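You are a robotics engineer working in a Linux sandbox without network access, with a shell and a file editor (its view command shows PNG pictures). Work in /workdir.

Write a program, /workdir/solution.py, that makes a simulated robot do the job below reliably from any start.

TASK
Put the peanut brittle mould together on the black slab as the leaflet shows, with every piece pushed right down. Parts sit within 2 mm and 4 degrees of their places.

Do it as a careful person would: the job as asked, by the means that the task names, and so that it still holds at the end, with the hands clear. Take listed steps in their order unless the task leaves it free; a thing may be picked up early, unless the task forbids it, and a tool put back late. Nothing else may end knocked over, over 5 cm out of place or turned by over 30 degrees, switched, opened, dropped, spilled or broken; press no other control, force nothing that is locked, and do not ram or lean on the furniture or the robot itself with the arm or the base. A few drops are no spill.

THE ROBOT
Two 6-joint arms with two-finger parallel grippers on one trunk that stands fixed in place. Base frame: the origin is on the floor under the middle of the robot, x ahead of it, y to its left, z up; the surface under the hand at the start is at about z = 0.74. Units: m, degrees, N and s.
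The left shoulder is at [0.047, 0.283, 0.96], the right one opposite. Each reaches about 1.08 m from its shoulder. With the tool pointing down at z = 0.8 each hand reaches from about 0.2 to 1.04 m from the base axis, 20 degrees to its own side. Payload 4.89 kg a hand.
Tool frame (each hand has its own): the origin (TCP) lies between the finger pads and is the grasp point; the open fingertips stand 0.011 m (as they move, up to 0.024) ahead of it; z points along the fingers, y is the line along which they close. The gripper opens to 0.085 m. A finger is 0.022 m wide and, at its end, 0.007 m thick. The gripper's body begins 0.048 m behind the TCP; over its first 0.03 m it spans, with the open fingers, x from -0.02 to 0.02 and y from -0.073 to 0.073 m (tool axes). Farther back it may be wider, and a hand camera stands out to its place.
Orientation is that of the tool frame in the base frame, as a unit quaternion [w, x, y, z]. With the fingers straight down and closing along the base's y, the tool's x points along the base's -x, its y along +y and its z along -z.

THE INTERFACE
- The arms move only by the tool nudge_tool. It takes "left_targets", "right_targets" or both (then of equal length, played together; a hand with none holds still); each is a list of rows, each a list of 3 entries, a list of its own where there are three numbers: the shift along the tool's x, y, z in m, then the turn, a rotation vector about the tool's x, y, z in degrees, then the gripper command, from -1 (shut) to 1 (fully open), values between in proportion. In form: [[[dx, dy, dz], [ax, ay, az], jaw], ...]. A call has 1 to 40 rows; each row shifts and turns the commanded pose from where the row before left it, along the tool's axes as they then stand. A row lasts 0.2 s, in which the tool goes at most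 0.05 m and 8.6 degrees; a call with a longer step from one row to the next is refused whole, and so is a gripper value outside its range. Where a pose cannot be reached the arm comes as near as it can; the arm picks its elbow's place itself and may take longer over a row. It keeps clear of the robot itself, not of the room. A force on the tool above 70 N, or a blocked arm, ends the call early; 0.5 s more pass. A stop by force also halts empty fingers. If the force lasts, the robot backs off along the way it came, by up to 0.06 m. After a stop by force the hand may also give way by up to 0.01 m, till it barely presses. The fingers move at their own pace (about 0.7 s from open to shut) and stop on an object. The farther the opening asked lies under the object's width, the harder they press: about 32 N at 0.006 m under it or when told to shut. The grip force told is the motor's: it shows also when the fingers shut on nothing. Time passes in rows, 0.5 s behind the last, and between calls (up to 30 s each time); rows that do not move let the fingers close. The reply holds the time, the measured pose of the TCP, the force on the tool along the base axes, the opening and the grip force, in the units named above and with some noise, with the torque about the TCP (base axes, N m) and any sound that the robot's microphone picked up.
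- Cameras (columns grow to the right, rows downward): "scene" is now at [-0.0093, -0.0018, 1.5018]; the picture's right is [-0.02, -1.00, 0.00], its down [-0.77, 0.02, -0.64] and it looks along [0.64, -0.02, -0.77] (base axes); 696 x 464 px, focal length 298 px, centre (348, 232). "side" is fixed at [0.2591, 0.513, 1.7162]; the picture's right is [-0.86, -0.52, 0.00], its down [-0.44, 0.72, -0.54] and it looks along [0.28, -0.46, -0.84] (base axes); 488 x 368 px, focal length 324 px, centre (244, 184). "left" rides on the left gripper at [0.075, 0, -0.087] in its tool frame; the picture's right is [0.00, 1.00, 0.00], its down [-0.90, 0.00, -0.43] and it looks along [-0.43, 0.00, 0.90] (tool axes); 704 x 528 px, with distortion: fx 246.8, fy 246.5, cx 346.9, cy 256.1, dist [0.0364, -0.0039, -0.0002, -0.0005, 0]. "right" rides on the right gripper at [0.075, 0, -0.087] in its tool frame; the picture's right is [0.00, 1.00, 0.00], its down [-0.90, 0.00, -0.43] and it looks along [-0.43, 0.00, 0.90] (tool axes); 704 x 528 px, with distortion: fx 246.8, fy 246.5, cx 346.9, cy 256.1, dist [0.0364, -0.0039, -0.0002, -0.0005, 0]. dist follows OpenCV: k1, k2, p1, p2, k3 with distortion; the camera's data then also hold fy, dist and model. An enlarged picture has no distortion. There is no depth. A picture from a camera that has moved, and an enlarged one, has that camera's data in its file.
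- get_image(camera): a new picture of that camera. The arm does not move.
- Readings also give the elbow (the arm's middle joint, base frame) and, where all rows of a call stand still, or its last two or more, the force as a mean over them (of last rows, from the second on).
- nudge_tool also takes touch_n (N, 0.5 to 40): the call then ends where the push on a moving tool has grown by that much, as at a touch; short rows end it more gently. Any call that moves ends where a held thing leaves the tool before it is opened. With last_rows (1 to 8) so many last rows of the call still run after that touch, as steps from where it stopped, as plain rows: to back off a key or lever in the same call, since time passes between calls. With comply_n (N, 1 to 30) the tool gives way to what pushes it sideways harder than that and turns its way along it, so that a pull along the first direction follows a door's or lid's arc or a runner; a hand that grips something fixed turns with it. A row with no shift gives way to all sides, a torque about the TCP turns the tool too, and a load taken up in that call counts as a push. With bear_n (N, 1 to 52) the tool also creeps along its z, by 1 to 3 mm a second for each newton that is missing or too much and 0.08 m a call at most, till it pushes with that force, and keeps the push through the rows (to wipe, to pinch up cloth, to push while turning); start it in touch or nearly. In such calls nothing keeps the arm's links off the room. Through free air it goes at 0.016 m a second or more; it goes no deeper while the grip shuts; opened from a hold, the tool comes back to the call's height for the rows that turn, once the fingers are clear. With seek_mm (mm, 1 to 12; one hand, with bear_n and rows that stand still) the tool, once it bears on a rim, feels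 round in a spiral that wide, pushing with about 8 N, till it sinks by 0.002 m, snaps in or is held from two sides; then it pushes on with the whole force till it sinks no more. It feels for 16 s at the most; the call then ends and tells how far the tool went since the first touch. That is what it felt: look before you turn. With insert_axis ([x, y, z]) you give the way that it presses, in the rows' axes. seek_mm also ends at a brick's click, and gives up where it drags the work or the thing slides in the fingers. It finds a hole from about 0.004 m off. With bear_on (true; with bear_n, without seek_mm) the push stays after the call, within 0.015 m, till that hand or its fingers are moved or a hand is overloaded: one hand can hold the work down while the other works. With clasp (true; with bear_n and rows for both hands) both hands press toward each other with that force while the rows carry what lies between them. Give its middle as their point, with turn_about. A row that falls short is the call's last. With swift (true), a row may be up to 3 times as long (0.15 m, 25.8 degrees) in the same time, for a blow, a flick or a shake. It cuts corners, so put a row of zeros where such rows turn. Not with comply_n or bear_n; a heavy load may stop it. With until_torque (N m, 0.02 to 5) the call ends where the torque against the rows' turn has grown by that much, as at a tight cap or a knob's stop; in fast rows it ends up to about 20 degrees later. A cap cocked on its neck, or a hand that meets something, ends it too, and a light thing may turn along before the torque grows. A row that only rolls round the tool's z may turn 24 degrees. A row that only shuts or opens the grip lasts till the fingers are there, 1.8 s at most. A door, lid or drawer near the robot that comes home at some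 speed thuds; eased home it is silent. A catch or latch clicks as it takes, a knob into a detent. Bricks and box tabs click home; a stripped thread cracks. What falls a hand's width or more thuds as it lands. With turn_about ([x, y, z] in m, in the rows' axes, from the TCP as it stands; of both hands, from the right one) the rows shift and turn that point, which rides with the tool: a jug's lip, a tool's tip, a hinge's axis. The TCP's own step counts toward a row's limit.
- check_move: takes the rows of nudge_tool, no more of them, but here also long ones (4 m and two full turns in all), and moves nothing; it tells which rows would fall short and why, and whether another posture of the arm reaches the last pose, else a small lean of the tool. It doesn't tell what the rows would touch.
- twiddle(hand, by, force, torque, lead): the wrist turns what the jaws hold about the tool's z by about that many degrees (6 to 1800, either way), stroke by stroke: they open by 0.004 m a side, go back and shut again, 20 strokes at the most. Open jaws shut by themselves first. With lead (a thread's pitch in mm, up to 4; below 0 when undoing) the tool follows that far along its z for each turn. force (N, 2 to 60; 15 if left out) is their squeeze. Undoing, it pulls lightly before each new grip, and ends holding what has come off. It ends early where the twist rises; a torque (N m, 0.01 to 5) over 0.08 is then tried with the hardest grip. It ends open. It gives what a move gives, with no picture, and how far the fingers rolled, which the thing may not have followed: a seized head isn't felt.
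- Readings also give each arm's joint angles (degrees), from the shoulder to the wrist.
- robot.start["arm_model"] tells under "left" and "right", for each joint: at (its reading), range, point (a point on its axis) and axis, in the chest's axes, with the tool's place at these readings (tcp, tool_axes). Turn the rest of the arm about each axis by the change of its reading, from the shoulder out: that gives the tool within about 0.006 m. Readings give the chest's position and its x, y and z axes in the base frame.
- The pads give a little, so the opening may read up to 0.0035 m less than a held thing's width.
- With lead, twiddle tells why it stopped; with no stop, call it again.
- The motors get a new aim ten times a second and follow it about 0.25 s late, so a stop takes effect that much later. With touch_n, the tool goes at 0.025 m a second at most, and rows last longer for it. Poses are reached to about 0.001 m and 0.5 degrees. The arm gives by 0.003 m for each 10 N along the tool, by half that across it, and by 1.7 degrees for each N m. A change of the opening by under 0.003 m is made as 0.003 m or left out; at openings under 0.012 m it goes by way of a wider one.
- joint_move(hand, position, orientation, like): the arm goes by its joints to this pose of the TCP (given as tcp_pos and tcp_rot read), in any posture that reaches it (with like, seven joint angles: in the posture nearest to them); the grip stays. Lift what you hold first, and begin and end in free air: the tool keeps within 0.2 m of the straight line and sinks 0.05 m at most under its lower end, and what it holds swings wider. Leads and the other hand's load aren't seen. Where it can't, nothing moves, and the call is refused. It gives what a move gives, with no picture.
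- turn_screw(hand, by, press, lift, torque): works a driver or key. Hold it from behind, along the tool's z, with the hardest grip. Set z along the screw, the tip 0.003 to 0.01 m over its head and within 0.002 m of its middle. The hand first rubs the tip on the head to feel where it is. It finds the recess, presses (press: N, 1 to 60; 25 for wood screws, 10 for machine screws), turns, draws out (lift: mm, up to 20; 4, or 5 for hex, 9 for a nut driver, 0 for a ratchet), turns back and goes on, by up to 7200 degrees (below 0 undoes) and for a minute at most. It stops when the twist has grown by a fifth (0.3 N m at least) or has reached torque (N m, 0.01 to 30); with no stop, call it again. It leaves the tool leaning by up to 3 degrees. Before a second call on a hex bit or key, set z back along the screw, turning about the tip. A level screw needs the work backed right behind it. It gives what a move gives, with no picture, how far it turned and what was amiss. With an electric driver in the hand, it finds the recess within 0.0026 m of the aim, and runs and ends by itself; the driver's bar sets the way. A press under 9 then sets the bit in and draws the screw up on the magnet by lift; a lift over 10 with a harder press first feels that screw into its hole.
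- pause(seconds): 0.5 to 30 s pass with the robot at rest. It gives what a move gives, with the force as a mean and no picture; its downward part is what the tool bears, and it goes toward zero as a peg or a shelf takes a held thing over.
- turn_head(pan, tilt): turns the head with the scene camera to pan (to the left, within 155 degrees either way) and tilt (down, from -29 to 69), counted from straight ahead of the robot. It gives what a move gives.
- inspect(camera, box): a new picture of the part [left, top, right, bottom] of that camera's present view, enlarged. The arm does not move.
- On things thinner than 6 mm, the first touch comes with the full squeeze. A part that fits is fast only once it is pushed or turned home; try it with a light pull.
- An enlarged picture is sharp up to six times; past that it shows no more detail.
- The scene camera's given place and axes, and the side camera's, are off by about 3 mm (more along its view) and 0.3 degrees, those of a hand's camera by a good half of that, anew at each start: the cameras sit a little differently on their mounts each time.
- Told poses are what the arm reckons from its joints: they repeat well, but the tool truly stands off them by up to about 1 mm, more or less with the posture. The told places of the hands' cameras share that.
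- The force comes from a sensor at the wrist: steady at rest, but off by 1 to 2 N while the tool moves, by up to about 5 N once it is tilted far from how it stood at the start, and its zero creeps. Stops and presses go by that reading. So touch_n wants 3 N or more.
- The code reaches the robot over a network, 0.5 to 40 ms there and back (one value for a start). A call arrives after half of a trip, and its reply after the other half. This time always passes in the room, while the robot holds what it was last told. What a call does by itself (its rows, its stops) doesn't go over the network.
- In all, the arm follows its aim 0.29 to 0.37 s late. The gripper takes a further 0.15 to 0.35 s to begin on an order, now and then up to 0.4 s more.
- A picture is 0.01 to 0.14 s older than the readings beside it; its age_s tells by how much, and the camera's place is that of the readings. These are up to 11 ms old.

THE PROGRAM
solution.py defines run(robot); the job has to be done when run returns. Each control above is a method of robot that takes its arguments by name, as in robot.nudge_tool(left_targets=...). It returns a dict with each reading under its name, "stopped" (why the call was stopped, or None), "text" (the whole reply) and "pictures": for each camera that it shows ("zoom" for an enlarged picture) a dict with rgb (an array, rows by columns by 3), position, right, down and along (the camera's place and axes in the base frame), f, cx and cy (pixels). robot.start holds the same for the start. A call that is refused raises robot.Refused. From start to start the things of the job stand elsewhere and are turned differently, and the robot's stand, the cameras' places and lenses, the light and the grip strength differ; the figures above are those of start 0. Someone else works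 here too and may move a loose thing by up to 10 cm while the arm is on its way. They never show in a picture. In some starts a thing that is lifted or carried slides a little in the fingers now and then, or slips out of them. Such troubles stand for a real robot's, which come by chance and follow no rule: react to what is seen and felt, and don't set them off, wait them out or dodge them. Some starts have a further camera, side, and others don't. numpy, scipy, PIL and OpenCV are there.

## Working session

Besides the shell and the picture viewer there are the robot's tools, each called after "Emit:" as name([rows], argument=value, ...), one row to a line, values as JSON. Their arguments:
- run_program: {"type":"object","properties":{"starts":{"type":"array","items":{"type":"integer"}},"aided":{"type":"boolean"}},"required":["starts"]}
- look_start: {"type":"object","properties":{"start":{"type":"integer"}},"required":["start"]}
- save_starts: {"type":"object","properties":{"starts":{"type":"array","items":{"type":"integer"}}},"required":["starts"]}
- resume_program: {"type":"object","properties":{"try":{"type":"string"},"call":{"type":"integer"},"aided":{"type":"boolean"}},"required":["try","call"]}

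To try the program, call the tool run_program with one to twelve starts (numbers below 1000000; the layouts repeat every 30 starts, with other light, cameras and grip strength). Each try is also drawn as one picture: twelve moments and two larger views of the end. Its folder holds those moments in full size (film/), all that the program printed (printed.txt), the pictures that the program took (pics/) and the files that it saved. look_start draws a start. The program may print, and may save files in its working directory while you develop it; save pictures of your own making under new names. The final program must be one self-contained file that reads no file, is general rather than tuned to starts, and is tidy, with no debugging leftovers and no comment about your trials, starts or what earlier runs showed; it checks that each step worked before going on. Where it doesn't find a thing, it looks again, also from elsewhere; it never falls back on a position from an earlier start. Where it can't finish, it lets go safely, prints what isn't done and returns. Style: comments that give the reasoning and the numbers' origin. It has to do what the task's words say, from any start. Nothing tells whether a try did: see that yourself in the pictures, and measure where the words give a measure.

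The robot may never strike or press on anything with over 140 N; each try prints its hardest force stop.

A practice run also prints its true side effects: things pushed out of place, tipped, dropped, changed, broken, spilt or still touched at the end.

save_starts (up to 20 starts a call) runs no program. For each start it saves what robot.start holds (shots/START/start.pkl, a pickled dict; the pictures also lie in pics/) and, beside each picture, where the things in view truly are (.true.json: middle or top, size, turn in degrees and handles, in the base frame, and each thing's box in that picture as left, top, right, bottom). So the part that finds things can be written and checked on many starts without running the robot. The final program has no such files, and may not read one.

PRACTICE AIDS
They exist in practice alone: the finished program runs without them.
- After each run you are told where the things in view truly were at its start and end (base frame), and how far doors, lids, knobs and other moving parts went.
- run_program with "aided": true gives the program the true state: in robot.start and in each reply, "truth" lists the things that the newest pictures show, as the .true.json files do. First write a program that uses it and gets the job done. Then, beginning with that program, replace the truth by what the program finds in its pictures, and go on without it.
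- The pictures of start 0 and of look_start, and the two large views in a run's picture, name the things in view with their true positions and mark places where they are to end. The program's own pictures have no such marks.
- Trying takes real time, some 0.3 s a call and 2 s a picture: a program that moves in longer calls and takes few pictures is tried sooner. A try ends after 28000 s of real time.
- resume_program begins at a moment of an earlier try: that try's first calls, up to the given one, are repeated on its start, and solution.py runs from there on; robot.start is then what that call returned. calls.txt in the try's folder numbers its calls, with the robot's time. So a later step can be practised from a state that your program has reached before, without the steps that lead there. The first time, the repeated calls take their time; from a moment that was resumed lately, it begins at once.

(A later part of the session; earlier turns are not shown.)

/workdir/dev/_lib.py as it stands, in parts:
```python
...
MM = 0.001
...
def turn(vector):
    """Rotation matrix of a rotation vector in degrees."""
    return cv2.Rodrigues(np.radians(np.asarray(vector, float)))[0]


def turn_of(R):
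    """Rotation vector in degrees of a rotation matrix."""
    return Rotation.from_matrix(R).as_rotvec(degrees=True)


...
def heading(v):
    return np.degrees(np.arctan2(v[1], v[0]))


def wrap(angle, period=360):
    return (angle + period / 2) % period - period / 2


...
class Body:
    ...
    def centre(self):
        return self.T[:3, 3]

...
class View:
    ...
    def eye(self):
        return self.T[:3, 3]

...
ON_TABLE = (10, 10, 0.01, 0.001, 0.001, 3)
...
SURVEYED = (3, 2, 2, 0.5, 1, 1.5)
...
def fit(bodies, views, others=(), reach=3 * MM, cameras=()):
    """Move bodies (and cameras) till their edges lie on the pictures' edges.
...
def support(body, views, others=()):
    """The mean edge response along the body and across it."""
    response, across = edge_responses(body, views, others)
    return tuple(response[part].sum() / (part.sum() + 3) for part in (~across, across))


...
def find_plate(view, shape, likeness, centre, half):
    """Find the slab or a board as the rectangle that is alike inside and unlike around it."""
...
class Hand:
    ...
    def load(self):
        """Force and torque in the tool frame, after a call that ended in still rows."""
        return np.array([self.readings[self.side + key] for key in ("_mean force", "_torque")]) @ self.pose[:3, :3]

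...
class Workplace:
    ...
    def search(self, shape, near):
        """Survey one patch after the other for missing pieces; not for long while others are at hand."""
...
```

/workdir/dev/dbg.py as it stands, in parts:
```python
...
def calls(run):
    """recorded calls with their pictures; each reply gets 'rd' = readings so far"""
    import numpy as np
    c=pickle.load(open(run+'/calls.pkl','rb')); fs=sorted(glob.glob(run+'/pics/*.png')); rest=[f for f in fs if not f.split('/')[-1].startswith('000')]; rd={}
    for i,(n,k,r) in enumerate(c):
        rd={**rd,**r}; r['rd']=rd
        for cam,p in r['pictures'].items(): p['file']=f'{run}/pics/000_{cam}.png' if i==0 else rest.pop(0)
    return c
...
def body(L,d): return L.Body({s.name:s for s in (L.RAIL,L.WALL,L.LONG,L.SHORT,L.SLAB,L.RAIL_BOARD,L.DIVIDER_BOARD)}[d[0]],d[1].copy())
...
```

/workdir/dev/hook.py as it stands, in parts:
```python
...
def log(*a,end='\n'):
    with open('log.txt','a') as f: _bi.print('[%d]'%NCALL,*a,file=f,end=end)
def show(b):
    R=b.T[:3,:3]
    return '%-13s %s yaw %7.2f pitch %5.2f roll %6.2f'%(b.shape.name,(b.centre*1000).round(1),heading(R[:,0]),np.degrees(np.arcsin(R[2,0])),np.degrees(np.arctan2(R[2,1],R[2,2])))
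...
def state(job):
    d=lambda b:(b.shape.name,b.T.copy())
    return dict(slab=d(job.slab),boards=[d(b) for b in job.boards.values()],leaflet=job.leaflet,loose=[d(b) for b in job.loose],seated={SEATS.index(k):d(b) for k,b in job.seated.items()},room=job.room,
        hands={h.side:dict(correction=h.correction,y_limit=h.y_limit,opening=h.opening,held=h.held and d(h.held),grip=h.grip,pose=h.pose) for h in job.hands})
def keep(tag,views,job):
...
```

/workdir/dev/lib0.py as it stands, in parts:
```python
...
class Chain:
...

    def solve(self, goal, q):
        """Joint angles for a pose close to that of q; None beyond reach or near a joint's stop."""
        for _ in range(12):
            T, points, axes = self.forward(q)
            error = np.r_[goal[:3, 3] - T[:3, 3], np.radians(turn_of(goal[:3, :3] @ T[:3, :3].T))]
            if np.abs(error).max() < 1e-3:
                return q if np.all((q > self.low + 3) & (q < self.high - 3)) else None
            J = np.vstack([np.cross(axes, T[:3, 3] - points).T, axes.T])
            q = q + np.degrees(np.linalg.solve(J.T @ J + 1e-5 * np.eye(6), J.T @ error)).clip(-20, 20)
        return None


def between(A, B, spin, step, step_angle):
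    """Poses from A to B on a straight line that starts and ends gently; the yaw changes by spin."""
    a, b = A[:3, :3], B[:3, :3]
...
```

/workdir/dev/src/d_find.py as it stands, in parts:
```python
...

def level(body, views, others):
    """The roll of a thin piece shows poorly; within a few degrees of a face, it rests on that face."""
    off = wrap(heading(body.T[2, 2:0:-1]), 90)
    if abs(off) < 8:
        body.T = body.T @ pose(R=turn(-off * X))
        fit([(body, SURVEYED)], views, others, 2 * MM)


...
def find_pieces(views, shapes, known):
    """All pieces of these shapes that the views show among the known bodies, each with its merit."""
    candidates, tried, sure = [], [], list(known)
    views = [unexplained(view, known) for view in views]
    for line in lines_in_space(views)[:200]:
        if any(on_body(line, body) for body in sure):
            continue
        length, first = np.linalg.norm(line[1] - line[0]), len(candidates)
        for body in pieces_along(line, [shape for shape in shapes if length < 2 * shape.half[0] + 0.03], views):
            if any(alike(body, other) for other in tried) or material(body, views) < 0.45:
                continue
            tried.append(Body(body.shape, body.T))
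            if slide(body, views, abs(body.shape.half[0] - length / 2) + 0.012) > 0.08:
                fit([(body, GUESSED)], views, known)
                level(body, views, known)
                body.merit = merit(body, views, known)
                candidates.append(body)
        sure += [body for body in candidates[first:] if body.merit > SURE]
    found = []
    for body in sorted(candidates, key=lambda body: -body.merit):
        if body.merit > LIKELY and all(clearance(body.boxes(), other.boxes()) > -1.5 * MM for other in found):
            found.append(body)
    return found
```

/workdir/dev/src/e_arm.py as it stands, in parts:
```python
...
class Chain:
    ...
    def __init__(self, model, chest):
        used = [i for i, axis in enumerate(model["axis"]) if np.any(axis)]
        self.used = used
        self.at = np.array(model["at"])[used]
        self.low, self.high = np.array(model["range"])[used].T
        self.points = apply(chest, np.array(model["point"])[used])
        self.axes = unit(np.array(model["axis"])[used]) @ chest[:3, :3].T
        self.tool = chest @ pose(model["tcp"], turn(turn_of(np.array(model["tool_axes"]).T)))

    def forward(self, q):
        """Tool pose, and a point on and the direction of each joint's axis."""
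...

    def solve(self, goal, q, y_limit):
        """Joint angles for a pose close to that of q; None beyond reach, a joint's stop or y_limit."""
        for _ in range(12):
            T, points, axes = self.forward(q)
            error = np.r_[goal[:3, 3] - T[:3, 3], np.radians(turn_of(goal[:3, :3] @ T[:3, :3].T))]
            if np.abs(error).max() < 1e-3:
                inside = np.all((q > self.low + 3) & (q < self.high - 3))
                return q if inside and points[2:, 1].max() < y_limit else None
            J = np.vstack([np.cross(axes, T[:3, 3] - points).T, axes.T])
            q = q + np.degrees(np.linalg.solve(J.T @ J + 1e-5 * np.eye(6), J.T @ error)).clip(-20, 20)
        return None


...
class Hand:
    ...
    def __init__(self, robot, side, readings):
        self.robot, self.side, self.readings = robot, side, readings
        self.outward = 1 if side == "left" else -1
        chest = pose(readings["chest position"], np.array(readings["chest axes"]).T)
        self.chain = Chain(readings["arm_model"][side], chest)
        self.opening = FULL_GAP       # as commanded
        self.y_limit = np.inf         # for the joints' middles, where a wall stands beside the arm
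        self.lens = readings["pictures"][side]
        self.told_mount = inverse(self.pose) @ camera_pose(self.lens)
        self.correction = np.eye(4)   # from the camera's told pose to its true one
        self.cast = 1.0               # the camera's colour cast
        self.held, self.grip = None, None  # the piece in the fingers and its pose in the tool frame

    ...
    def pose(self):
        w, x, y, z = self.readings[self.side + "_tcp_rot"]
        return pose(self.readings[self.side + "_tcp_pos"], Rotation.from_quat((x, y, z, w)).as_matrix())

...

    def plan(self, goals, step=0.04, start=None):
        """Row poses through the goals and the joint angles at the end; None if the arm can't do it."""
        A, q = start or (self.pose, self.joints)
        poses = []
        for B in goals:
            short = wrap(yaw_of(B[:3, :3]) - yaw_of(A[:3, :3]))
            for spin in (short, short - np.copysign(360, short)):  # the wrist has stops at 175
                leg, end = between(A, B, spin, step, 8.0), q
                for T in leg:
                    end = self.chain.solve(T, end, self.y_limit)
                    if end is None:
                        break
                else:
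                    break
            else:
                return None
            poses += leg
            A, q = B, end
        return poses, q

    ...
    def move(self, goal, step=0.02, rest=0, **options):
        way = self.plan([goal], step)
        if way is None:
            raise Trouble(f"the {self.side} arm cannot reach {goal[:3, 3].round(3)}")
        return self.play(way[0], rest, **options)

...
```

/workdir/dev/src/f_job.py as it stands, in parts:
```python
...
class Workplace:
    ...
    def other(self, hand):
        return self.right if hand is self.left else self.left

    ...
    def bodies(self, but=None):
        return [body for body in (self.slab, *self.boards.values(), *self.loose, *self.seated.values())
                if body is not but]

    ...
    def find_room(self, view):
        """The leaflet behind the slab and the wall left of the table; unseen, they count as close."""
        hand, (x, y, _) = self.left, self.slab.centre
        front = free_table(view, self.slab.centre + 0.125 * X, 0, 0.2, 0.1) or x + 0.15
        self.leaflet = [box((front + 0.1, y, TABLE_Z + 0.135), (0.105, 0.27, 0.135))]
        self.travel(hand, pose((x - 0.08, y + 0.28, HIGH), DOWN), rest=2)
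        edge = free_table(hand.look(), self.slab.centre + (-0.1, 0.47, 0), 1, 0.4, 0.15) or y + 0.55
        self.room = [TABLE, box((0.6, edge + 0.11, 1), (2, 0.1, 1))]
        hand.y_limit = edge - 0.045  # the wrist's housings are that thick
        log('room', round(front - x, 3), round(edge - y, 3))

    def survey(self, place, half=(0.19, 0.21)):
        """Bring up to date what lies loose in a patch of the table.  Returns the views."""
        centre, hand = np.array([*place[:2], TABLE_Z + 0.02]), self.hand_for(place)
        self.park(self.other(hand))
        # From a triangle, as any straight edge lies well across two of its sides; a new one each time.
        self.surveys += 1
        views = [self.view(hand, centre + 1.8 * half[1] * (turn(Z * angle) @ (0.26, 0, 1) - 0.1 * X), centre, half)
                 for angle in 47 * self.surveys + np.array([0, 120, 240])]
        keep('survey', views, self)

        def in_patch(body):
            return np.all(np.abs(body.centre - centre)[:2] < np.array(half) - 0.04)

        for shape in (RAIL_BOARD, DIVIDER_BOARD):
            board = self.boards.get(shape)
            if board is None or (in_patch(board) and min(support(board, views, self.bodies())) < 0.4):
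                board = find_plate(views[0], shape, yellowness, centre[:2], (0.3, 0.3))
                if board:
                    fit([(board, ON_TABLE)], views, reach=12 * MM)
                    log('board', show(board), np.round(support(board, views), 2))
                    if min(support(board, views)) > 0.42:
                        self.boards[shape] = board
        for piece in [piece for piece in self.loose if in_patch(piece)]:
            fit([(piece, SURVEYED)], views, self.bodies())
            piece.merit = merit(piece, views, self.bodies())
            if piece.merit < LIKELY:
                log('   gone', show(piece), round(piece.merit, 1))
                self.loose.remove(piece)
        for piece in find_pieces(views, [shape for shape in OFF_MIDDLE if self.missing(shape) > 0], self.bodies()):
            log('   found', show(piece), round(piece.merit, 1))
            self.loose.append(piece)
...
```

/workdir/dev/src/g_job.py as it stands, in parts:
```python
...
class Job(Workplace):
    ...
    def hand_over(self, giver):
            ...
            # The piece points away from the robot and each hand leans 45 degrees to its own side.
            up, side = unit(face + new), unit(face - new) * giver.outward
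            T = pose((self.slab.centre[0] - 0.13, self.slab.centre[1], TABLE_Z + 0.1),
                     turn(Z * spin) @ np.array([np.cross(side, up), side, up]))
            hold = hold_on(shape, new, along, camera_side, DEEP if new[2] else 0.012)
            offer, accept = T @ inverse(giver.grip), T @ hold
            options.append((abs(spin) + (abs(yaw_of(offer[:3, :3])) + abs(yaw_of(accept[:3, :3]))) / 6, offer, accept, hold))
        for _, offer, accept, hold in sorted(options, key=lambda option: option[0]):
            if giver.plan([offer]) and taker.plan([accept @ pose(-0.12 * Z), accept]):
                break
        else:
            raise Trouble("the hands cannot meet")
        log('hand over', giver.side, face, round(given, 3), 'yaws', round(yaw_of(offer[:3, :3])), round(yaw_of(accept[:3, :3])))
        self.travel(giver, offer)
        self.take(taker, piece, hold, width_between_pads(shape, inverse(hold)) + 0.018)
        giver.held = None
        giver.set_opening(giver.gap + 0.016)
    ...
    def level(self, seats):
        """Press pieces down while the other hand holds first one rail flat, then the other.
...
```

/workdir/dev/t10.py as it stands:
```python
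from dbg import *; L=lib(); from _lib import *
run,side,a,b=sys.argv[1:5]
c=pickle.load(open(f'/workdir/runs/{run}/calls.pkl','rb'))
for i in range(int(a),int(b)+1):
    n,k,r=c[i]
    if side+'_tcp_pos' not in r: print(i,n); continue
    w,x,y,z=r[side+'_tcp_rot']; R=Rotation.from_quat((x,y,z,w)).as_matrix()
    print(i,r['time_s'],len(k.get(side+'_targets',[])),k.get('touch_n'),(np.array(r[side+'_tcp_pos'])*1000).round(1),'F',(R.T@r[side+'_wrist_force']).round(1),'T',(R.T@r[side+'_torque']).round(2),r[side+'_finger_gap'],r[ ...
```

```bash
cd /workdir/dev; cat t15.py; python3 - <<'E'
import pickle
c=pickle.load(open('/workdir/runs/041_start12/calls.pkl','rb'))
for i in list(range(261,280))+[291,308]:
    print(i,c[i][2].get('left_tcp_pos'),[(t['centre'],t['tilt'],t.get('yaw'),t['size']) for t in c[i][2].get('truth',[]) if 'long' in t['name'] and t['centre'][1]<0.2],[(t['centre'],t['tilt']) for t in c[i][2].get('truth',[]) if 'wall' in t['name']])
E
python3 t10.py 041_start12 left 262 276; python3 t15.py 041_start12 148 262
```

```text
"""t15.py RUN CALL.. : line-up pictures with the in-hand model before and after the fit"""
from dbg import *; L=lib(); from _lib import *
import builtins; L.log=lambda *a,**k:None
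ims=[]
for run,call in zip(sys.argv[1::2],sys.argv[2::2]):
    for tag,make,st,n in kept(L,'/workdir/runs/'+run):
        if tag=='line_up' and n==int(call):
            v,=make(); h=[h for h in st['hands'].values() if h['held']][0]
            p=body(L,h['held']); p.T=h['pose']@h['grip']; print(h['grip'].round(3))
            ims.append(overlay(L,v,[p],mask=False))
            slide(p,[v],6*MM); T=p.T; print((inverse(h['pose']@h['grip'])@p.T)[:3,3]/MM)
            fit([(p,(2,0.7,1.5,0.05,0.3,0.3))],[v],reach=1.5*MM); ims.append(overlay(L,v,[p],mask=False))
save(ims,2)
261 [0.659, 0.1504, 0.837] [([0.661, 0.122, 0.818], 1, -85.0, [0.242, 0.003, 0.028])] [([0.63, 0.24, 0.772], 0), ([0.648, 0.025, 0.772], 0)]
262 None [([0.661, 0.122, 0.818], 1, -85.0, [0.242, 0.003, 0.028])] [([0.63, 0.24, 0.772], 0), ([0.648, 0.025, 0.772], 0)]
263 [0.6642, 0.1698, 0.8243] [([0.666, 0.141, 0.806], 1, -85.0, [0.242, 0.003, 0.028])] [([0.63, 0.24, 0.772], 0), ([0.648, 0.025, 0.772], 0)]
264 [0.6645, 0.1701, 0.818] [([0.667, 0.142, 0.8], 0, -85.0, [0.242, 0.003, 0.028])] [([0.63, 0.24, 0.772], 0), ([0.648, 0.025, 0.772], 0)]
265 [0.6644, 0.17, 0.8197] [([0.667, 0.142, 0.802], 0, -85.0, [0.242, 0.003, 0.028])] [([0.63, 0.24, 0.772], 0), ([0.648, 0.025, 0.772], 0)]
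266 [0.6652, 0.1641, 0.8195] [([0.667, 0.136, 0.802], 0, -85.0, [0.242, 0.003, 0.028])] [([0.63, 0.24, 0.772], 0), ([0.648, 0.025, 0.772], 0)]
267 [0.6655, 0.1631, 0.8201] [([0.667, 0.135, 0.802], 0, -85.0, [0.242, 0.003, 0.028])] [([0.63, 0.24, 0.772], 0), ([0.648, 0.025, 0.772], 0)]
268 [0.6652, 0.1634, 0.8163] [([0.667, 0.135, 0.798], 0, -85.0, [0.242, 0.003, 0.028])] [([0.63, 0.24, 0.772], 0), ([0.648, 0.025, 0.772], 0)]
269 [0.6651, 0.163, 0.8212] [([0.667, 0.135, 0.803], 0, -85.0, [0.242, 0.003, 0.028])] [([0.63, 0.24, 0.772], 0), ([0.648, 0.025, 0.772], 0)]
270 [0.659, 0.1634, 0.8209] [([0.661, 0.135, 0.803], 0, -85.0, [0.242, 0.003, 0.028])] [([0.63, 0.24, 0.772], 0), ([0.648, 0.025, 0.772], 0)]
271 [0.6581, 0.1625, 0.8197] [([0.66, 0.134, 0.802], 0, -85.0, [0.242, 0.003, 0.028])] [([0.63, 0.24, 0.772], 0), ([0.648, 0.025, 0.772], 0)]
272 [0.659, 0.1625, 0.807] [([0.661, 0.134, 0.789], 0, -85.0, [0.242, 0.003, 0.028])] [([0.63, 0.24, 0.772], 0), ([0.648, 0.025, 0.772], 0)]
273 [0.6593, 0.1626, 0.794] [([0.662, 0.135, 0.779], 3, -85.0, [0.242, 0.003, 0.028])] [([0.631, 0.24, 0.772], 0), ([0.648, 0.025, 0.772], 1)]
274 [0.6594, 0.1626, 0.794] [([0.662, 0.135, 0.779], 3, -85.0, [0.242, 0.003, 0.028])] [([0.631, 0.24, 0.772], 0), ([0.648, 0.025, 0.772], 1)]
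275 [0.6594, 0.1626, 0.794] [([0.662, 0.135, 0.779], 3, -85.0, [0.242, 0.003, 0.028])] [([0.631, 0.24, 0.772], 0), ([0.648, 0.025, 0.772], 1)]
276 [0.6591, 0.1625, 0.7939] [([0.661, 0.135, 0.779], 3, -85.0, [0.242, 0.003, 0.028])] [([0.63, 0.24, 0.772], 0), ([0.648, 0.025, 0.772], 1)]
277 [0.6591, 0.1625, 0.7939] [([0.661, 0.135, 0.779], 4, -85.0, [0.242, 0.003, 0.028])] [([0.63, 0.24, 0.772], 0), ([0.648, 0.025, 0.772], 1)]
278 [0.6586, 0.1623, 0.8309] [([0.661, 0.135, 0.779], 4, -85.0, [0.242, 0.003, 0.028])] [([0.63, 0.24, 0.772], 0), ([0.648, 0.025, 0.772], 1)]
279 [0.6605, 0.1361, 0.8454] [([0.661, 0.135, 0.779], 4, -85.0, [0.242, 0.003, 0.028])] [([0.63, 0.24, 0.772], 0), ([0.648, 0.025, 0.772], 1)]
291 [0.6678, 0.0468, 0.8231] [([0.662, 0.135, 0.779], 4, -84.0, [0.242, 0.003, 0.028])] [([0.631, 0.24, 0.773], 1), ([0.649, 0.025, 0.772], 1)]
308 [0.6537, 0.2237, 0.8229] [([0.663, 0.135, 0.779], 5, -84.0, [0.242, 0.003, 0.028])] [([0.631, 0.24, 0.774], 1), ([0.649, 0.025, 0.772], 1)]
262 inspect
263 588.1 10 6 [664.2 169.8 824.3] F [-1.  -0.2 -0.2] T [-0.03  0.15 -0.02] 0.0029 18.4  []
264 591.2 18 9 [664.5 170.1 818. ] F [ 0.  -0.6 -1.2] T [-0.12 -0.13 -0.01] 0.0029 18.4 stopped in row 13 (left hand): the force on the tool changed by as much as was asked; the commanded pose now lies on the row's line, as far along as t []
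265 592.0 1 None [664.4 170.  819.7] F [ 0.1  0.8 -0.4] T [ 0.11 -0.01 -0.02] 0.0029 18.7  []
266 593.7 5 None [665.2 164.1 819.5] F [-0.9  0.1  0.1] T [ 0.02  0.13 -0.01] 0.0029 18.4  []
267 595.1 4 None [665.5 163.1 820.1] F [-0.2  0.2 -0.2] T [ 0.04  0.04 -0.01] 0.0029 18.1  []
268 596.8 5 None [665.2 163.4 816.3] F [-0.5  0.6 -0.1] T [ 0.08  0.07 -0.02] 0.0029 18.6  []
269 597.6 1 None [665.1 163.  821.2] F [0.4 0.2 0.4] T [ 0.02 -0.05 -0.01] 0.0029 18.1  []
270 599.1 4 None [659.  163.4 820.9] F [-0.3  0.6  0.9] T [ 0.09  0.06 -0.02] 0.0029 18.3  []
271 600.3 3 None [658.1 162.5 819.7] F [-0.7  0.9  0.6] T [ 0.12  0.11 -0.01] 0.0029 18.6  []
272 602.8 9 None [659.  162.5 807. ] F [-0.7  0.   0.3] T [ 0.01  0.08 -0.02] 0.0032 18.7  []
273 604.0 3 None [659.3 162.6 794. ] F [  1.4  -1.6 -17.9] T [ 0.12  0.2  -0.01] 0.0029 19.0  []
274 607.5 14 None [659.4 162.6 794. ] F [  1.1  -1.6 -18.3] T [ 0.11  0.2  -0.01] 0.0029 18.3  []
275 610.9 14 None [659.4 162.6 794. ] F [  1.3  -1.2 -18.4] T [ 0.14  0.16 -0.  ] 0.0032 17.8  []
276 614.3 14 None [659.1 162.5 793.9] F [  1.2  -1.5 -18.9] T [ 0.1   0.19 -0.02] 0.0029 18.8  []
[[-1.    -0.     0.007 -0.001]
 [ 0.     1.     0.     0.   ]
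 [-0.007 -0.    -1.     0.018]
 [ 0.     0.     0.     1.   ]]
[0. 0. 0.]
```

View /workdir/pics/m0.png

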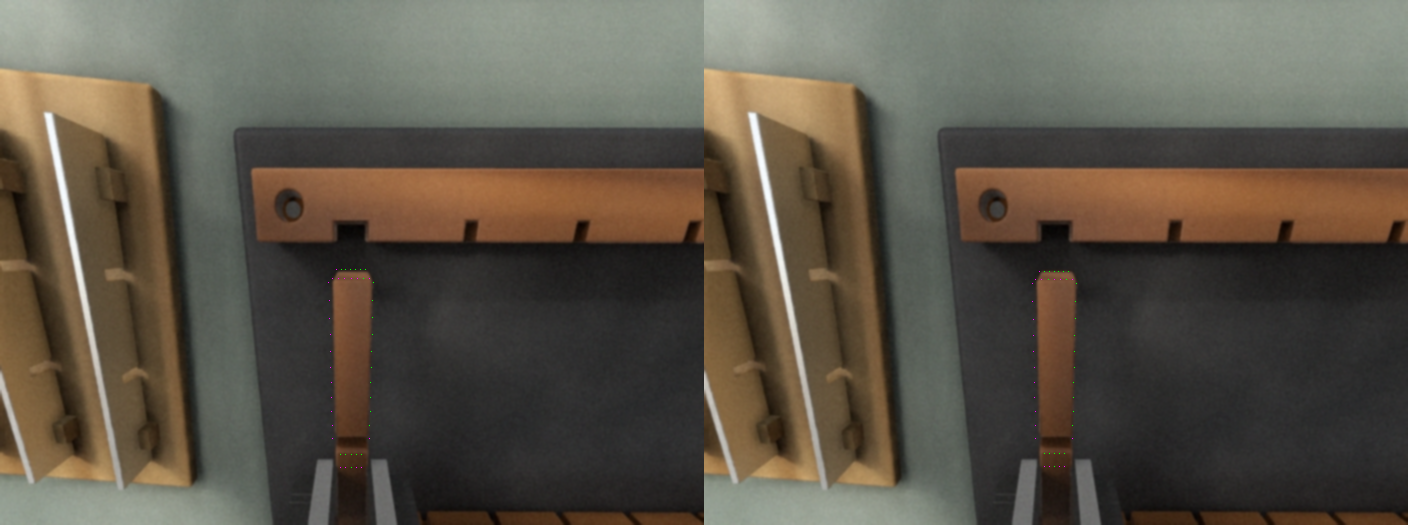

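```bash
cd /workdir; grep -h -A1 astride runs/041*/log.txt runs/039*/log.txt | grep -v "^--" | cut -c1-100 | paste - - | sed 's/  */ /g' | cut -c1-190; echo; grep -h "in hand" runs/041*/log.txt | sed 's/.*\] \[\([0-9. ]*\)\]$/\1/' | awk '{print $1}' | sort -n | head -14 | tr '\n' ' '; grep -h "touched" runs/0[34]*/log.txt | head; grep -h "choose" runs/0[34]*/log.txt | grep divider | awk '{for(i=1;i<=NF;i++) if($i=="roll" && ($(i+1)>30||$(i+1)<-30)) print}' | cut -c1-170
```

```text
[234] astride [ -0.2 0.5 -17.3] [0.1, 0.9, -0.1] true [17, 45] 	[235] pushed to -0.2 [-0.1, 1.0, 8.8] true [0, 28] 
[263] astride [ 0. -0.1 -16.6] [-0.2, 0.1, 0.3] true [17, 45] 	[264] pushed to -0.6 [-0.9, -0.4, 7.8] true [0, 28] 
[272] astride [ -0.5 0.5 -17. ] [0.1, -0.7, -0.3] true [17, 45] g2:29 	[273] pushed to 4.0 [-1.7, 1.3, 17.9] true [0, 43] g2:29 
[220] astride [ 0.1 0.1 -20.2] [-0.8, 0.2, 8.4] true [19, 50] e1:31 	[221] pushed to -0.7 [-4.9, 2.6, 15.8] true [0, 28] e1:30 
[249] astride [ -0.5 -0.1 -18.9] [-1.5, 0.5, 4.8] true [18, 49] e1:30 	[250] pushed to -0.6 [-2.5, -1.7, 12.9] true [0, 28] 
[260] astride [ -0. -0.4 -17.2] [-0.3, -0.1, 2.6] true [17, 46] 	[261] pushed to -0.1 [-1.2, 1.8, 9.4] true [0, 29] 
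[289] astride [ 0.4 -0.1 -17.1] [0.3, -0.6, 0.5] true [17, 46] 	[290] pushed to -0.3 [-0.5, 2.5, 8.3] true [0, 29] 
[243] astride [ -0.2 -0.7 -17. ] [0.8, 0.5, 1.6] true [14, 43] 	[244] pushed to 0.7 [1.7, 0.7, 13.3] true [0, 28] 
[272] astride [ 0. 0.4 -16.8] [-1.0, -0.3, 1.1] true [17, 45] 	[273] pushed to 0.0 [-2.1, 0.0, 10.2] true [0, 28] 
[229] astride [ 0.2 -0.1 -16.7] [0.2, -0.2, 0.6] true [17, 45] 	[230] pushed to -0.5 [-2.4, 1.2, 9.2] true [0, 28] 
[258] astride [ 1.3 -0.5 -19.9] [-0.9, -0.3, 6.5] true [19, 49] 	[259] pushed to -0.6 [-5.1, 5.0, 15.8] true [0, 28] 
[253] astride [ 1.1 0. -17.6] [0.0, -0.4, 3.6] true [15, 48] 	[254] pushed to -0.9 [-1.4, -0.2, 10.6] true [0, 28] 
[282] astride [ 0.4 -0.3 -17.3] [-0.5, -0.7, 2.5] true [17, 46] 	[283] pushed to -0.4 [1.2, 0.3, 9.0] true [0, 28] 
[251] astride [ -0.5 -0.9 -20.2] [-2.0, 0.7, 7.8] true [20, 49] 	[252] pushed to -1.2 [-3.4, 2.5, 14.3] true [0, 28] 
[280] astride [ -0.4 -0.7 -16.3] [0.8, -0.5, 1.1] true [16, 44] 	[281] pushed to -0.2 [1.2, -0.9, 6.9] true [0, 28] 
[228] astride [ 0.4 0.3 -17.1] [-0.5, -0.9, 2.1] true [15, 50] 	[229] pushed to -1.0 [-1.1, 0.1, 8.6] true [0, 28] 
[257] astride [ 1.3 -0.1 -19.5] [0.0, 0.0, 6.2] true [18, 51] 	[258] pushed to -3.7 [-0.5, 2.2, 7.4] true [0, 29] 
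[217] astride [ -0.4 -0.2 -19.9] [-0.9, -0.2, 5.8] true [19, 50] 	[218] pushed to -1.1 [-2.1, 1.4, 13.0] true [0, 28] 
[246] astride [ 0.9 -0.2 -17.3] [-0.1, -0.4, 3.0] true [17, 46] 	[247] pushed to -1.2 [-2.0, 1.3, 11.6] true [0, 28] 

0. 0.38 0.57 0.59 0.59 0.61 0.61 0.61 0.62 0.62 0.62 0.63 0.63 0.64 [479] choose left short divider [654.6 114.3 785.4] yaw   -0.20 pitch  0.17 roll  90.97 cost 7.4 hold [46. 25.  0.] [ 0. -1.  0.] 0.044
[498] choose left short divider [654.4 115.2 786.9] yaw -179.83 pitch -0.47 roll -90.91 cost 7.4 hold [ 46. -25.   0.] [0. 1. 0.] 0.044
[517] choose left short divider [654.5 115.4 786.2] yaw  179.88 pitch -0.25 roll -90.70 cost 7.5 hold [ 46. -25.   0.] [0. 1. 0.] 0.044
[536] choose left short divider [654.4 149.8 786.2] yaw  179.65 pitch -0.91 roll -90.42 cost 7.7 hold [ 46. -25.   0.] [0. 1. 0.] 0.044
[552] choose left short divider [654.2 115.4 787.2] yaw   -0.19 pitch -0.27 roll  91.07 cost 7.4 hold [46. 25.  0.] [ 0. -1.  0.] 0.044
[571] choose left short divider [654.3 110.7 786.3] yaw  179.79 pitch -0.71 roll -90.07 cost 7.5 hold [-46. -25.   0.] [0. 1. 0.] 0.044
```

```bash
cd /workdir; grep -B3 -A2 "passed its limit" runs/041_start{8,17}/log.txt runs/039_start2/log.txt | cut -c1-260; cat dev/x_err.py dev/x_one.py
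```

```text
runs/041_start8/log.txt-[60]    landed [  7.2   0.5 -19.7] [ 0.14 -0.01 -0.11] true [20, 48] 
runs/041_start8/log.txt-[64]    enter [-0.1  0.1  2.5] [-0.5 -0.1 -0.5] 0.6 true [17, 45] 
runs/041_start8/log.txt-[65]    pushed to -0.4 [-3.3, 1.6, 7.5] true [0, 28] 
runs/041_start8/log.txt:[70]       STOP t 158.5 stopped in row 6 (left hand): the force on the tool passed its limit at 70 N (the readings are from after the 
runs/041_start8/log.txt-[70]    pressed 1 0.1 0.2
runs/041_start8/log.txt-[73] mould [0.86 0.86] r(0.2 0.0|0.70) r(0.3 0.0|0.78)
--
runs/041_start17/log.txt-[86]    landed [ -0.3   6.5 -26.7] [-0.06 -0.56  0.05] true [28, 56] 
runs/041_start17/log.txt-[90]    enter [-0.  -0.1  2.9] [-0.3 -0.1 -0.5] 1.1 true [25, 53] 
runs/041_start17/log.txt-[91]    pushed to -0.7 [1.2, -1.7, 6.1] true [1, 31] g3:29 
runs/041_start17/log.txt:[96]       STOP t 217.2 stopped in row 8 (right hand): the force on the tool passed its limit at 70 N (the readings are from after the
runs/041_start17/log.txt-[96]    pressed 2 1.4 -0.1
runs/041_start17/log.txt-[100]    pressed 2 -0.0 -0.0
--
runs/039_start2/log.txt-[40]    enter [-0.2 -0.7 -1.3] [ 2.  -1.1 -6.6] -0.1 true [20, 48] 
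runs/039_start2/log.txt-[41]    enter [3.1 0.3 2.3] [ 2.3 -1.5 -0.6] 0.3 true [16, 45] 
runs/039_start2/log.txt-[42]    pushed to [-0.1  0.1 -1.2] [-0.3, -2.2, 9.4] true [0, 28] 
runs/039_start2/log.txt:[46]       STOP t 107.9 stopped in row 37 (left hand): the force on the tool passed its limit at 70 N (the readings are from after the
runs/039_start2/log.txt-[47]    pressed 0 0.5 0.5
runs/039_start2/log.txt-[50] mould [0.91 0.88] r(0.6 0.1|0.73)

# ---- test only: wrong line-ups, and the truth while entering
_lu=Job.line_up
_rng=np.random.default_rng(5)
def _wrong(s,hand,seat):
    down=_lu(s,hand,seat)
    if not hasattr(_wrong,'rng'): _wrong.rng=np.random.default_rng(int(s.slab.centre[0]*1e4))
    ex,ey,ea=globals().get('ERR') or _wrong.rng.uniform(-1,1,3)*(4,1.3,0.6 if seat.shape.half[0]<0.1 else 0.35)*(_wrong.rng.random()<0.5)
    log('   ERR %.1f %.1f %.2f'%(ex,ey,ea)); return down@pose((ex*MM,ey*MM,0),turn(Z*ea))
Job.line_up=_wrong

def run(robot):
    job=restore(STATE,robot); job.readings.update(robot.start)
    try:
        for _ in range(COUNT): job.install(job.next_seat())
    except Trouble as t: log('TROUBLE',t)
```

```bash
cd /workdir/dev; python3 t10.py 041_start8 left 67 71 | cut -c1-120; python3 t10.py 041_start17 right 93 101 | cut -c1-120; python3 - <<'E'
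import pickle,re,glob
c=pickle.load(open('/workdir/runs/041_start8/calls.pkl','rb'))
print(c[70][1]['touch_n'],c[70][1]['left_targets'][:2],len(c[70][1]['left_targets'])); print(c[70][2]['text'][:900])
E
cat ../runs/041_start8/printed.txt | head
```

```text
67 144.6 6 None [524.3  90.4 830.4] F [ 0.3 -0.4  0.9] T [-0.07 -0.05  0.02] 0.0335 0.0  []
68 148.9 18 None [524.6  91.7 845.4] F [0.3 0.3 0.5] T [ 0.06 -0.05  0.01] 0.0 18.9  []
69 156.9 40 4 [524.6  91.8 810.3] F [ 0.6 -0.4  0.3] T [-0.03 -0.08 -0.02] 0.0 18.5 stopped in row 37 (left hand): the f
70 158.5 10 25 [524.6  91.8 810.4] F [0.4 0.2 0.4] T [ 0.04 -0.06 -0.01] 0.0 18.7 stopped in row 6 (left hand): the forc
71 159.4 1 None [524.9  91.8 821.8] F [0.  0.4 0.5] T [ 0.08 -0.    0.01] 0.0 18.6  []
93 202.8 6 None [556.9 244.8 831. ] F [-0.3  0.2  0.3] T [ 0.01  0.05 -0.  ] 0.0227 0.0  []
94 207.1 18 None [555.5 246.7 844.9] F [-0.  -0.3  0.3] T [-0.04 -0.01  0.01] 0.0 33.1  []
95 215.1 40 4 [555.8 246.8 811.6] F [-0.3 -0.4 -1.1] T [-0.04  0.04 -0.01] 0.0 33.3 stopped in row 37 (right hand): the 
96 217.2 10 25 [555.3 246.5 810.1] F [ 0.1 -0.  -2. ] T [-0.12  0.05  0.01] 0.0 33.1 stopped in row 8 (right hand): the 
97 218.1 1 None [555.7 246.5 821.9] F [-0.4 -0.6  0.3] T [-0.09  0.06  0.  ] 0.0 33.1  []
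98 221.4 19 4 [555.7 246.3 810.2] F [-0.5 -0.2 -1. ] T [-0.02  0.07 -0.02] 0.0 32.8 stopped in row 14 (right hand): the 
99 224.5 12 40 [555.6 246.3 810.1] F [  7.3   6.  -34.5] T [-0.23  0.35 -0.  ] 0.0 30.9  []
100 225.4 1 None [555.6 246.3 810.2] F [-0.7 -0.4 -1.6] T [-0.09  0.09 -0.02] 0.0 33.1  []
101 226.3 1 None [555.6 247.5 821.8] F [-0.4 -0.5  0.1] T [-0.06  0.05 -0.  ] 0.0 32.9  []
25 [[[2.6957592503817907e-06, -5.4458684856373285e-06, 0.0013587645684125516], [0.0, 0.0, 0.0], -1.0], [[2.6957592503817907e-06, -5.445868485651206e-06, 0.0013587645684125516], [0.0, 0.0, 0.0], -1.0]] 10
time_s: 158.5
left_tcp_pos: [0.5246, 0.0918, 0.8104]
left_tcp_rot: [0.0, 0.004, 1.0, 0.002]
left_wrist_force: [-0.4, 0.2, -0.4]
left_torque: [-0.04, -0.06, 0.01]
left_finger_gap: 0.0
left_grasp_force: 18.7
left_joint angles: [21.7, 26.3, 0.0, 111.2, 137.4, 90.2, 21.2]
left_elbow: [0.2319, 0.344, 1.341]
right_tcp_pos: [0.4201, -0.4076, 1.0696]
right_tcp_rot: [0.0, 0.0, 1.0, 0.002]
right_wrist_force: [0.1, 0.6, 0.1]
right_torque: [-0.08, 0.02, 0.0]
right_finger_gap: 0.0853
right_grasp_force: 0.1
right_joint angles: [-20.0, -21.4, 0.0, 117.9, 96.4, 89.8, -20.0]
right_elbow: [-0.0829, -0.3598, 1.3562]
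left joints allow a turn about the tool's z of: [190.0, -150.0]
chest position: [0.0001, -0.0001, 0.9599]
chest axes: [[1.0, 0.0, 0.0], [0.0, 1.0, 0.0], [0.0, 0.0, 1.0]]
head pan, tilt: [2.0, 49.1]
stops so far: 1, the hardest at 70 N
stopped in row 6 (left hand): the force on the tool passed i
Not done, since no short divider can be got hold of.  Not in the mould: short divider
```

```bash
cd /workdir/dev; python3 - <<'E'
import pickle,re,glob
for f in sorted(glob.glob('/workdir/runs/04[01]*/calls.pkl')+glob.glob('/workdir/runs/039*/calls.pkl')):
    c=pickle.load(open(f,'rb'))
    m=[re.search('stops so far.*',r.get('text','')) for _,_,r in c]; m=[x.group(0) for x in m if x]
    print(f.split('/')[3],m[-1:] )
c=pickle.load(open('/workdir/runs/041_start8/calls.pkl','rb'))
print(c[70][2]['stopped']); print(c[69][2]['stopped'])
c=pickle.load(open('/workdir/runs/041_start10/calls.pkl','rb'))
for i in (351,352,353,354,355,356,357,358,397,398,399,400,401,402,403,404):
    r=c[i][2]; print(i,c[i][0],r.get('right_wrist_force'),r.get('right_mean force'),r.get('right_torque'))
E
```

```text
039_start11 []
039_start2 ['stops so far: 1, the hardest at 70 N']
039_start3 ['stops so far: 1, the hardest at 86 N']
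039_start4 []
039_start5 []
039_start6 []
040_start2 []
041_start10 []
041_start12 ['stops so far: 1, the hardest at 86 N']
041_start13 []
041_start14 []
041_start15 []
041_start16 []
041_start17 ['stops so far: 1, the hardest at 70 N']
041_start18 []
041_start19 []
041_start7 []
041_start8 ['stops so far: 1, the hardest at 70 N']
041_start9 []
stopped in row 6 (left hand): the force on the tool passed its limit at 70 N (the readings are from after the stop); the commanded pose is now the measured one
stopped in row 37 (left hand): the force on the tool changed by as much as was asked; the commanded pose now lies on the row's line, as far along as the tool got
351 inspect None None None
352 nudge_tool [0.9, 0.5, 0.2] [0.87, 0.61, 0.11] [-0.03, 0.11, 0.03]
353 inspect None None None
354 nudge_tool [0.1, 0.6, 0.0] None [-0.05, -0.01, 0.03]
355 nudge_tool [0.6, 0.5, 0.3] None [-0.04, 0.08, 0.02]
356 nudge_tool [0.4, 0.4, -0.2] [0.63, 0.33, 0.01] [0.04, 0.03, -0.01]
357 nudge_tool [0.4, 0.6, -0.9] None [-0.04, 0.03, 0.0]
358 nudge_tool [0.3, -0.4, -1.2] [0.35, 0.01, -0.84] [0.1, 0.0, 0.03]
397 inspect None None None
398 nudge_tool [-0.3, 0.4, 0.3] [-0.18, 0.51, 0.04] [-0.03, -0.08, 0.03]
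399 inspect None None None
400 nudge_tool [0.4, 0.7, -0.9] None [-0.03, 0.03, 0.03]
401 nudge_tool [-0.1, 0.5, -0.3] None [-0.02, -0.05, 0.03]
402 nudge_tool [0.3, 1.3, 0.2] [0.32, 0.48, -0.23] [-0.16, 0.08, 0.05]
403 nudge_tool [0.1, 0.0, -4.5] None [-0.08, -0.01, 0.0]
404 nudge_tool [0.4, -0.5, -0.9] [0.63, -0.77, -0.6] [0.0, 0.02, 0.01]
```

```bash
cd /workdir/dev
python3 - <<'E'
import re
def sub(f,a,b,n=1):
    s=open('src/'+f).read(); assert s.count(a)>=1,(f,a); open('src/'+f,'w').write(s.replace(a,b,n))

# ---- planner margins
sub('e_arm.py','''    def solve(self, goal, q, y_limit):
        """Joint angles for a pose close to that of q; None beyond reach, a joint's stop or y_limit."""
        for _ in range(12):
            T, points, axes = self.forward(q)
            error = np.r_[goal[:3, 3] - T[:3, 3], np.radians(turn_of(goal[:3, :3] @ T[:3, :3].T))]
            if np.abs(error).max() < 1e-3:
                inside = np.all((q > self.low + 3) & (q < self.high - 3))
                return q if inside and points[2:, 1].max() < y_limit else None
            J = np.vstack([np.cross(axes, T[:3, 3] - points).T, axes.T])
            q = q + np.degrees(np.linalg.solve(J.T @ J + 1e-5 * np.eye(6), J.T @ error)).clip(-20, 20)
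        return None
''','''    def solve(self, goal, q):
        """Joint angles for a pose close to that of q, and the room that they leave.

        That is the least of the degrees to a joint's stop and of half the millimetres to y_limit.
        """
        for _ in range(12):
            T, points, axes = self.forward(q)
            error = np.r_[goal[:3, 3] - T[:3, 3], np.radians(turn_of(goal[:3, :3] @ T[:3, :3].T))]
            if np.abs(error).max() < 1e-3:
                return q, min(*(q - self.low), *(self.high - q), *(self.y_limit - points[2:, 1]) / (2 * MM))
            J = np.vstack([np.cross(axes, T[:3, 3] - points).T, axes.T])
            q = q + np.degrees(np.linalg.solve(J.T @ J + 1e-5 * np.eye(6), J.T @ error)).clip(-20, 20)
        return q, -np.inf
''')
sub('e_arm.py','''        self.used = used
''','''        self.used = used
        self.y_limit = np.inf  # for the joints' middles, where a wall stands beside the arm
''')
sub('e_arm.py','''        self.y_limit = np.inf         # for the joints' middles, where a wall stands beside the arm
''','')
sub('e_arm.py','''    def plan(self, goals, step=0.04, start=None):
        """Row poses through the goals and the joint angles at the end; None if the arm can't do it."""
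        A, q = start or (self.pose, self.joints)
        poses = []
''','''    def plan(self, goals, step=0.04, start=None, spare=4):
        """Row poses through the goals and the joint angles at the end; None if the arm can't do it.

        A way keeps `spare` room to the arm's limits, or what it has now, for the small moves at its end.
        """
        A, q = start or (self.pose, self.joints)
        poses, spare = [], min(spare, self.chain.solve(A, q)[1] - 0.5)
''')
sub('e_arm.py','''                    end = self.chain.solve(T, end, self.y_limit)
                    if end is None:
                        break
''','''                    end, room = self.chain.solve(T, end)
                    if room <= spare:
                        break
''')
sub('e_arm.py','way = self.plan([goal], step)\n','way = self.plan([goal], step, spare=0)\n')
sub('f_job.py',"hand.y_limit = edge - 0.045  # the wrist's housings are that thick","hand.chain.y_limit = edge - 0.037  # the wrist's housings are that thick")
sub('g_job.py',"if giver.plan([offer]) and","if giver.plan([offer, offer @ pose(-0.08 * Z)]) and")

# ---- boards
sub('f_job.py','''        for shape in (RAIL_BOARD, DIVIDER_BOARD):
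            board = self.boards.get(shape)
            if board is None or (in_patch(board) and min(support(board, views, self.bodies())) < 0.4):
                board = find_plate(views[0], shape, yellowness, centre[:2], (0.3, 0.3))
                if board:
                    fit([(board, ON_TABLE)], views, reach=12 * MM)
                    log('board', show(board), np.round(support(board, views), 2))
                    if min(support(board, views)) > 0.42:
                        self.boards[shape] = board
''','''        self.find_boards(views, centre, [shape for shape, board in self.boards.items()
                                         if not in_patch(board) or min(support(board, views, self.bodies())) > 0.4])
''')
sub('f_job.py','''    def survey(self, place''','''    def find_boards(self, views, centre, settled):
        """The two boards are much alike, so where both shapes claim one place the better fit wins."""
        guesses = [find_plate(views[0], shape, yellowness, centre[:2], (0.3, 0.3))
                   for shape in (RAIL_BOARD, DIVIDER_BOARD) if shape not in settled]
        for board in filter(None, guesses):
            fit([(board, ON_TABLE)], views, reach=12 * MM)
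            board.merit = min(support(board, views))
            log('board', show(board), np.round(support(board, views), 2))
            rivals = [other for other in self.boards.values()
                      if other.shape is not board.shape and np.linalg.norm(other.centre - board.centre) < 0.15]
            if board.merit > max([0.42] + [other.merit for other in rivals]):
                self.boards = {other.shape: other for other in [*self.boards.values(), board] if other not in rivals}

    def survey(self, place''')

# ---- rolls near a face
sub('d_find.py','''def level(body, views, others):
    """The roll of a thin piece shows poorly; within a few degrees of a face, it rests on that face."""
    off = wrap(heading(body.T[2, 2:0:-1]), 90)
    if abs(off) < 8:
        body.T = body.T @ pose(R=turn(-off * X))
        fit([(body, SURVEYED)], views, others, 2 * MM)
''','''def square_up(body):
    """The roll of a thin piece shows poorly; within a few degrees of a face, it rests on that face."""
    off = wrap(heading(body.T[2, 2:0:-1]), 90)
    if abs(off) < 8:
        body.T = body.T @ pose(R=turn(-off * X))
    return abs(off) < 8
''')
sub('d_find.py','''                level(body, views, known)
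''','''                if square_up(body):
                    fit([(body, SURVEYED)], views, known, 2 * MM)
''')
E
sed -i 's/y_limit=h.y_limit/y_limit=h.chain.y_limit/' hook.py; grep -n "y_limit" *.py | grep -v "^_" | head
```

```text
hook.py:15:        hands={h.side:dict(correction=h.correction,y_limit=h.chain.y_limit,opening=h.opening,held=h.held and d(h.held),grip=h.grip,pose=h.pose) for h in job.hands})
t6.py:9:            job.slab=body(L,st['slab']); job.room=[st['room'][0],st['room'][2]]; job.leaflet=[st['room'][1]]; job.left.y_limit=st['hands']['left']['y_limit']
```

```bash
cd /workdir/dev; python3 t10.py 041_start12 left 325 334 | cut -c1-150; python3 t10.py 041_start12 right 325 334 | cut -c1-150; python3 - <<'E'
import pickle
c=pickle.load(open('/workdir/runs/041_start12/calls.pkl','rb'))
for i in (326,327,331,332): r=c[i][2]; print(i,r['left_tcp_rot'],r['left_joint angles'],r['right_tcp_rot'],r['right_joint angles'],r['text'].splitlines()[-2:])
E
```

```text
325 734.5 0 4 [ 421.1  493.2 1070.6] F [-0.5 -0.1  0.1] T [-0.01  0.08 -0.01] 0.0119 0.1  []
326 736.0 0 None [ 421.   493.1 1070.7] F [-0.2 -0.5 -0.2] T [-0.06  0.03 -0.  ] 0.0119 0.1  []
327 739.2 17 None [617.  262.8 842.4] F [ 23.5  -3.4 -14.5] T [-0.44 -1.32 -0.82] 0.0 18.8  []
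328 740.5 1 None [616.2 262.3 841.1] F [ 22.1  -5.4 -11.9] T [-0.49 -1.34 -0.71] 0.0116 0.0  []
329 741.5 7 None [616.1 261.4 842.2] F [19.4 -4.2 -3.3] T [-0.38 -1.13 -0.68] 0.0119 0.0  []
330 742.8 0 None [617.1 260.4 842.4] F [15.9 -1.2 -1.9] T [-0.2  -0.95 -0.62] 0.0119 0.4  []
331 744.0 0 None [617.6 262.  850.2] F [ 21.9  -5.5 -21.5] T [-0.5  -1.38 -0.67] 0.0116 0.1  []
332 745.5 0 None [604.5 245.1 841.5] F [0.4 0.6 3.4] T [ 0.1  -0.06 -0.04] 0.0119 0.1 stopped in row 5 (left hand): the force on the tool passed its l
333 746.4 1 None [601.2 243.2 846.1] F [-0.   1.   0.6] T [ 0.15  0.02 -0.01] 0.0119 0.0  []
334 748.4 7 None [594.6 240.1 916. ] F [-0.5  0.8 -0. ] T [ 0.11  0.07 -0.01] 0.0119 0.1  []
325 734.5 12 4 [660.6 164.7 797.2] F [ 1.2  0.5 -0. ] T [ 0.07 -0.2   0.01] 0.0188 0.0  []
326 736.0 1 None [659.1 164.7 796.9] F [ 0.5 -4.1 -0.3] T [ 0.13 -0.24 -0.12] 0.0032 18.8  []
327 739.2 0 None [660.4 160.9 794.5] F [-10.4  -2.    0.7] T [0.74 0.97 0.33] 0.0035 18.7  []
328 740.5 0 None [660.7 160.7 794.5] F [-9.9 -2.1  0.6] T [0.83 1.04 0.4 ] 0.0035 18.9  []
329 741.5 0 None [661.7 160.6 794.6] F [-10.9  -0.8   0.5] T [0.87 1.39 0.29] 0.0035 18.4  []
330 742.8 1 None [663.3 158.8 795.4] F [-13.2   2.7   3.2] T [0.39 1.02 0.45] 0.0159 0.0  []
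331 744.0 7 None [661.7 156.1 808.4] F [-18.7   8.3  23.3] T [ 0.48 -0.23  0.8 ] 0.0159 0.0  []
332 745.5 18 None [646.3  89.9 843.8] F [1.1 3.  0.7] T [ 0.3  -0.17  0.02] 0.0159 0.0 stopped in row 5 (left hand): the force on the tool passed its 
333 746.4 0 None [644.   94.5 843.9] F [ 1.2 -0.1  0.2] T [-0.01 -0.18 -0.02] 0.0159 0.2  []
334 748.4 0 None [643.8  94.6 843.9] F [ 1.  -0.2  0.3] T [-0.02 -0.17 -0.02] 0.0159 0.0  []
326 [-0.001, 0.001, 1.0, 0.001] [-32.7, -20.1, 0.0, 116.9, 96.8, 90.1, -32.8] [0.049, 0.668, 0.742, 0.0] [36.7, 58.3, 0.0, 53.7, 113.2, 95.6, 120.6] ['chest axes: [[1.0, 0.0, 0.0001], [0.0, 1.0, 0.0], [-0.0001, 0.0, 1.0]]', 'head pan, tilt: [7.4, 49.7]']
327 [0.018, 0.634, 0.773, -0.004] [1.7, 23.6, 0.0, 109.6, 134.5, 88.4, -77.1] [0.032, 0.674, 0.738, 0.005] [35.8, 58.0, 0.0, 54.8, 114.1, 93.4, 120.6] ['chest axes: [[1.0, -0.0001, 0.0004], [0.0001, 1.0, -0.0002], [-0.0004, 0.0002, 1.0]]', 'head pan, tilt: [7.4, 49.7]']
331 [0.021, 0.636, 0.771, -0.002] [1.8, 22.7, 0.0, 109.4, 133.8, 88.4, -77.3] [0.048, 0.68, 0.731, -0.007] [36.1, 57.5, 0.0, 53.5, 111.2, 95.5, 121.9] ['chest axes: [[1.0, 0.0, 0.0], [0.0, 1.0, 0.0], [0.0, 0.0, 1.0]]', 'head pan, tilt: [7.4, 49.7]']
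332 [0.033, 0.674, 0.737, 0.043] [5.0, 21.8, 0.0, 114.1, 142.0, 91.7, -79.8] [0.044, 0.646, 0.761, -0.046] [33.2, 49.0, 0.0, 63.1, 108.5, 96.4, 114.0] ['stops so far: 1, the hardest at 86 N', 'stopped in row 5 (left hand): the force on the tool passed its limit at 86 N (the readings are from after the stop) (hand on the other arm); the commanded pose is now the measured one']
```

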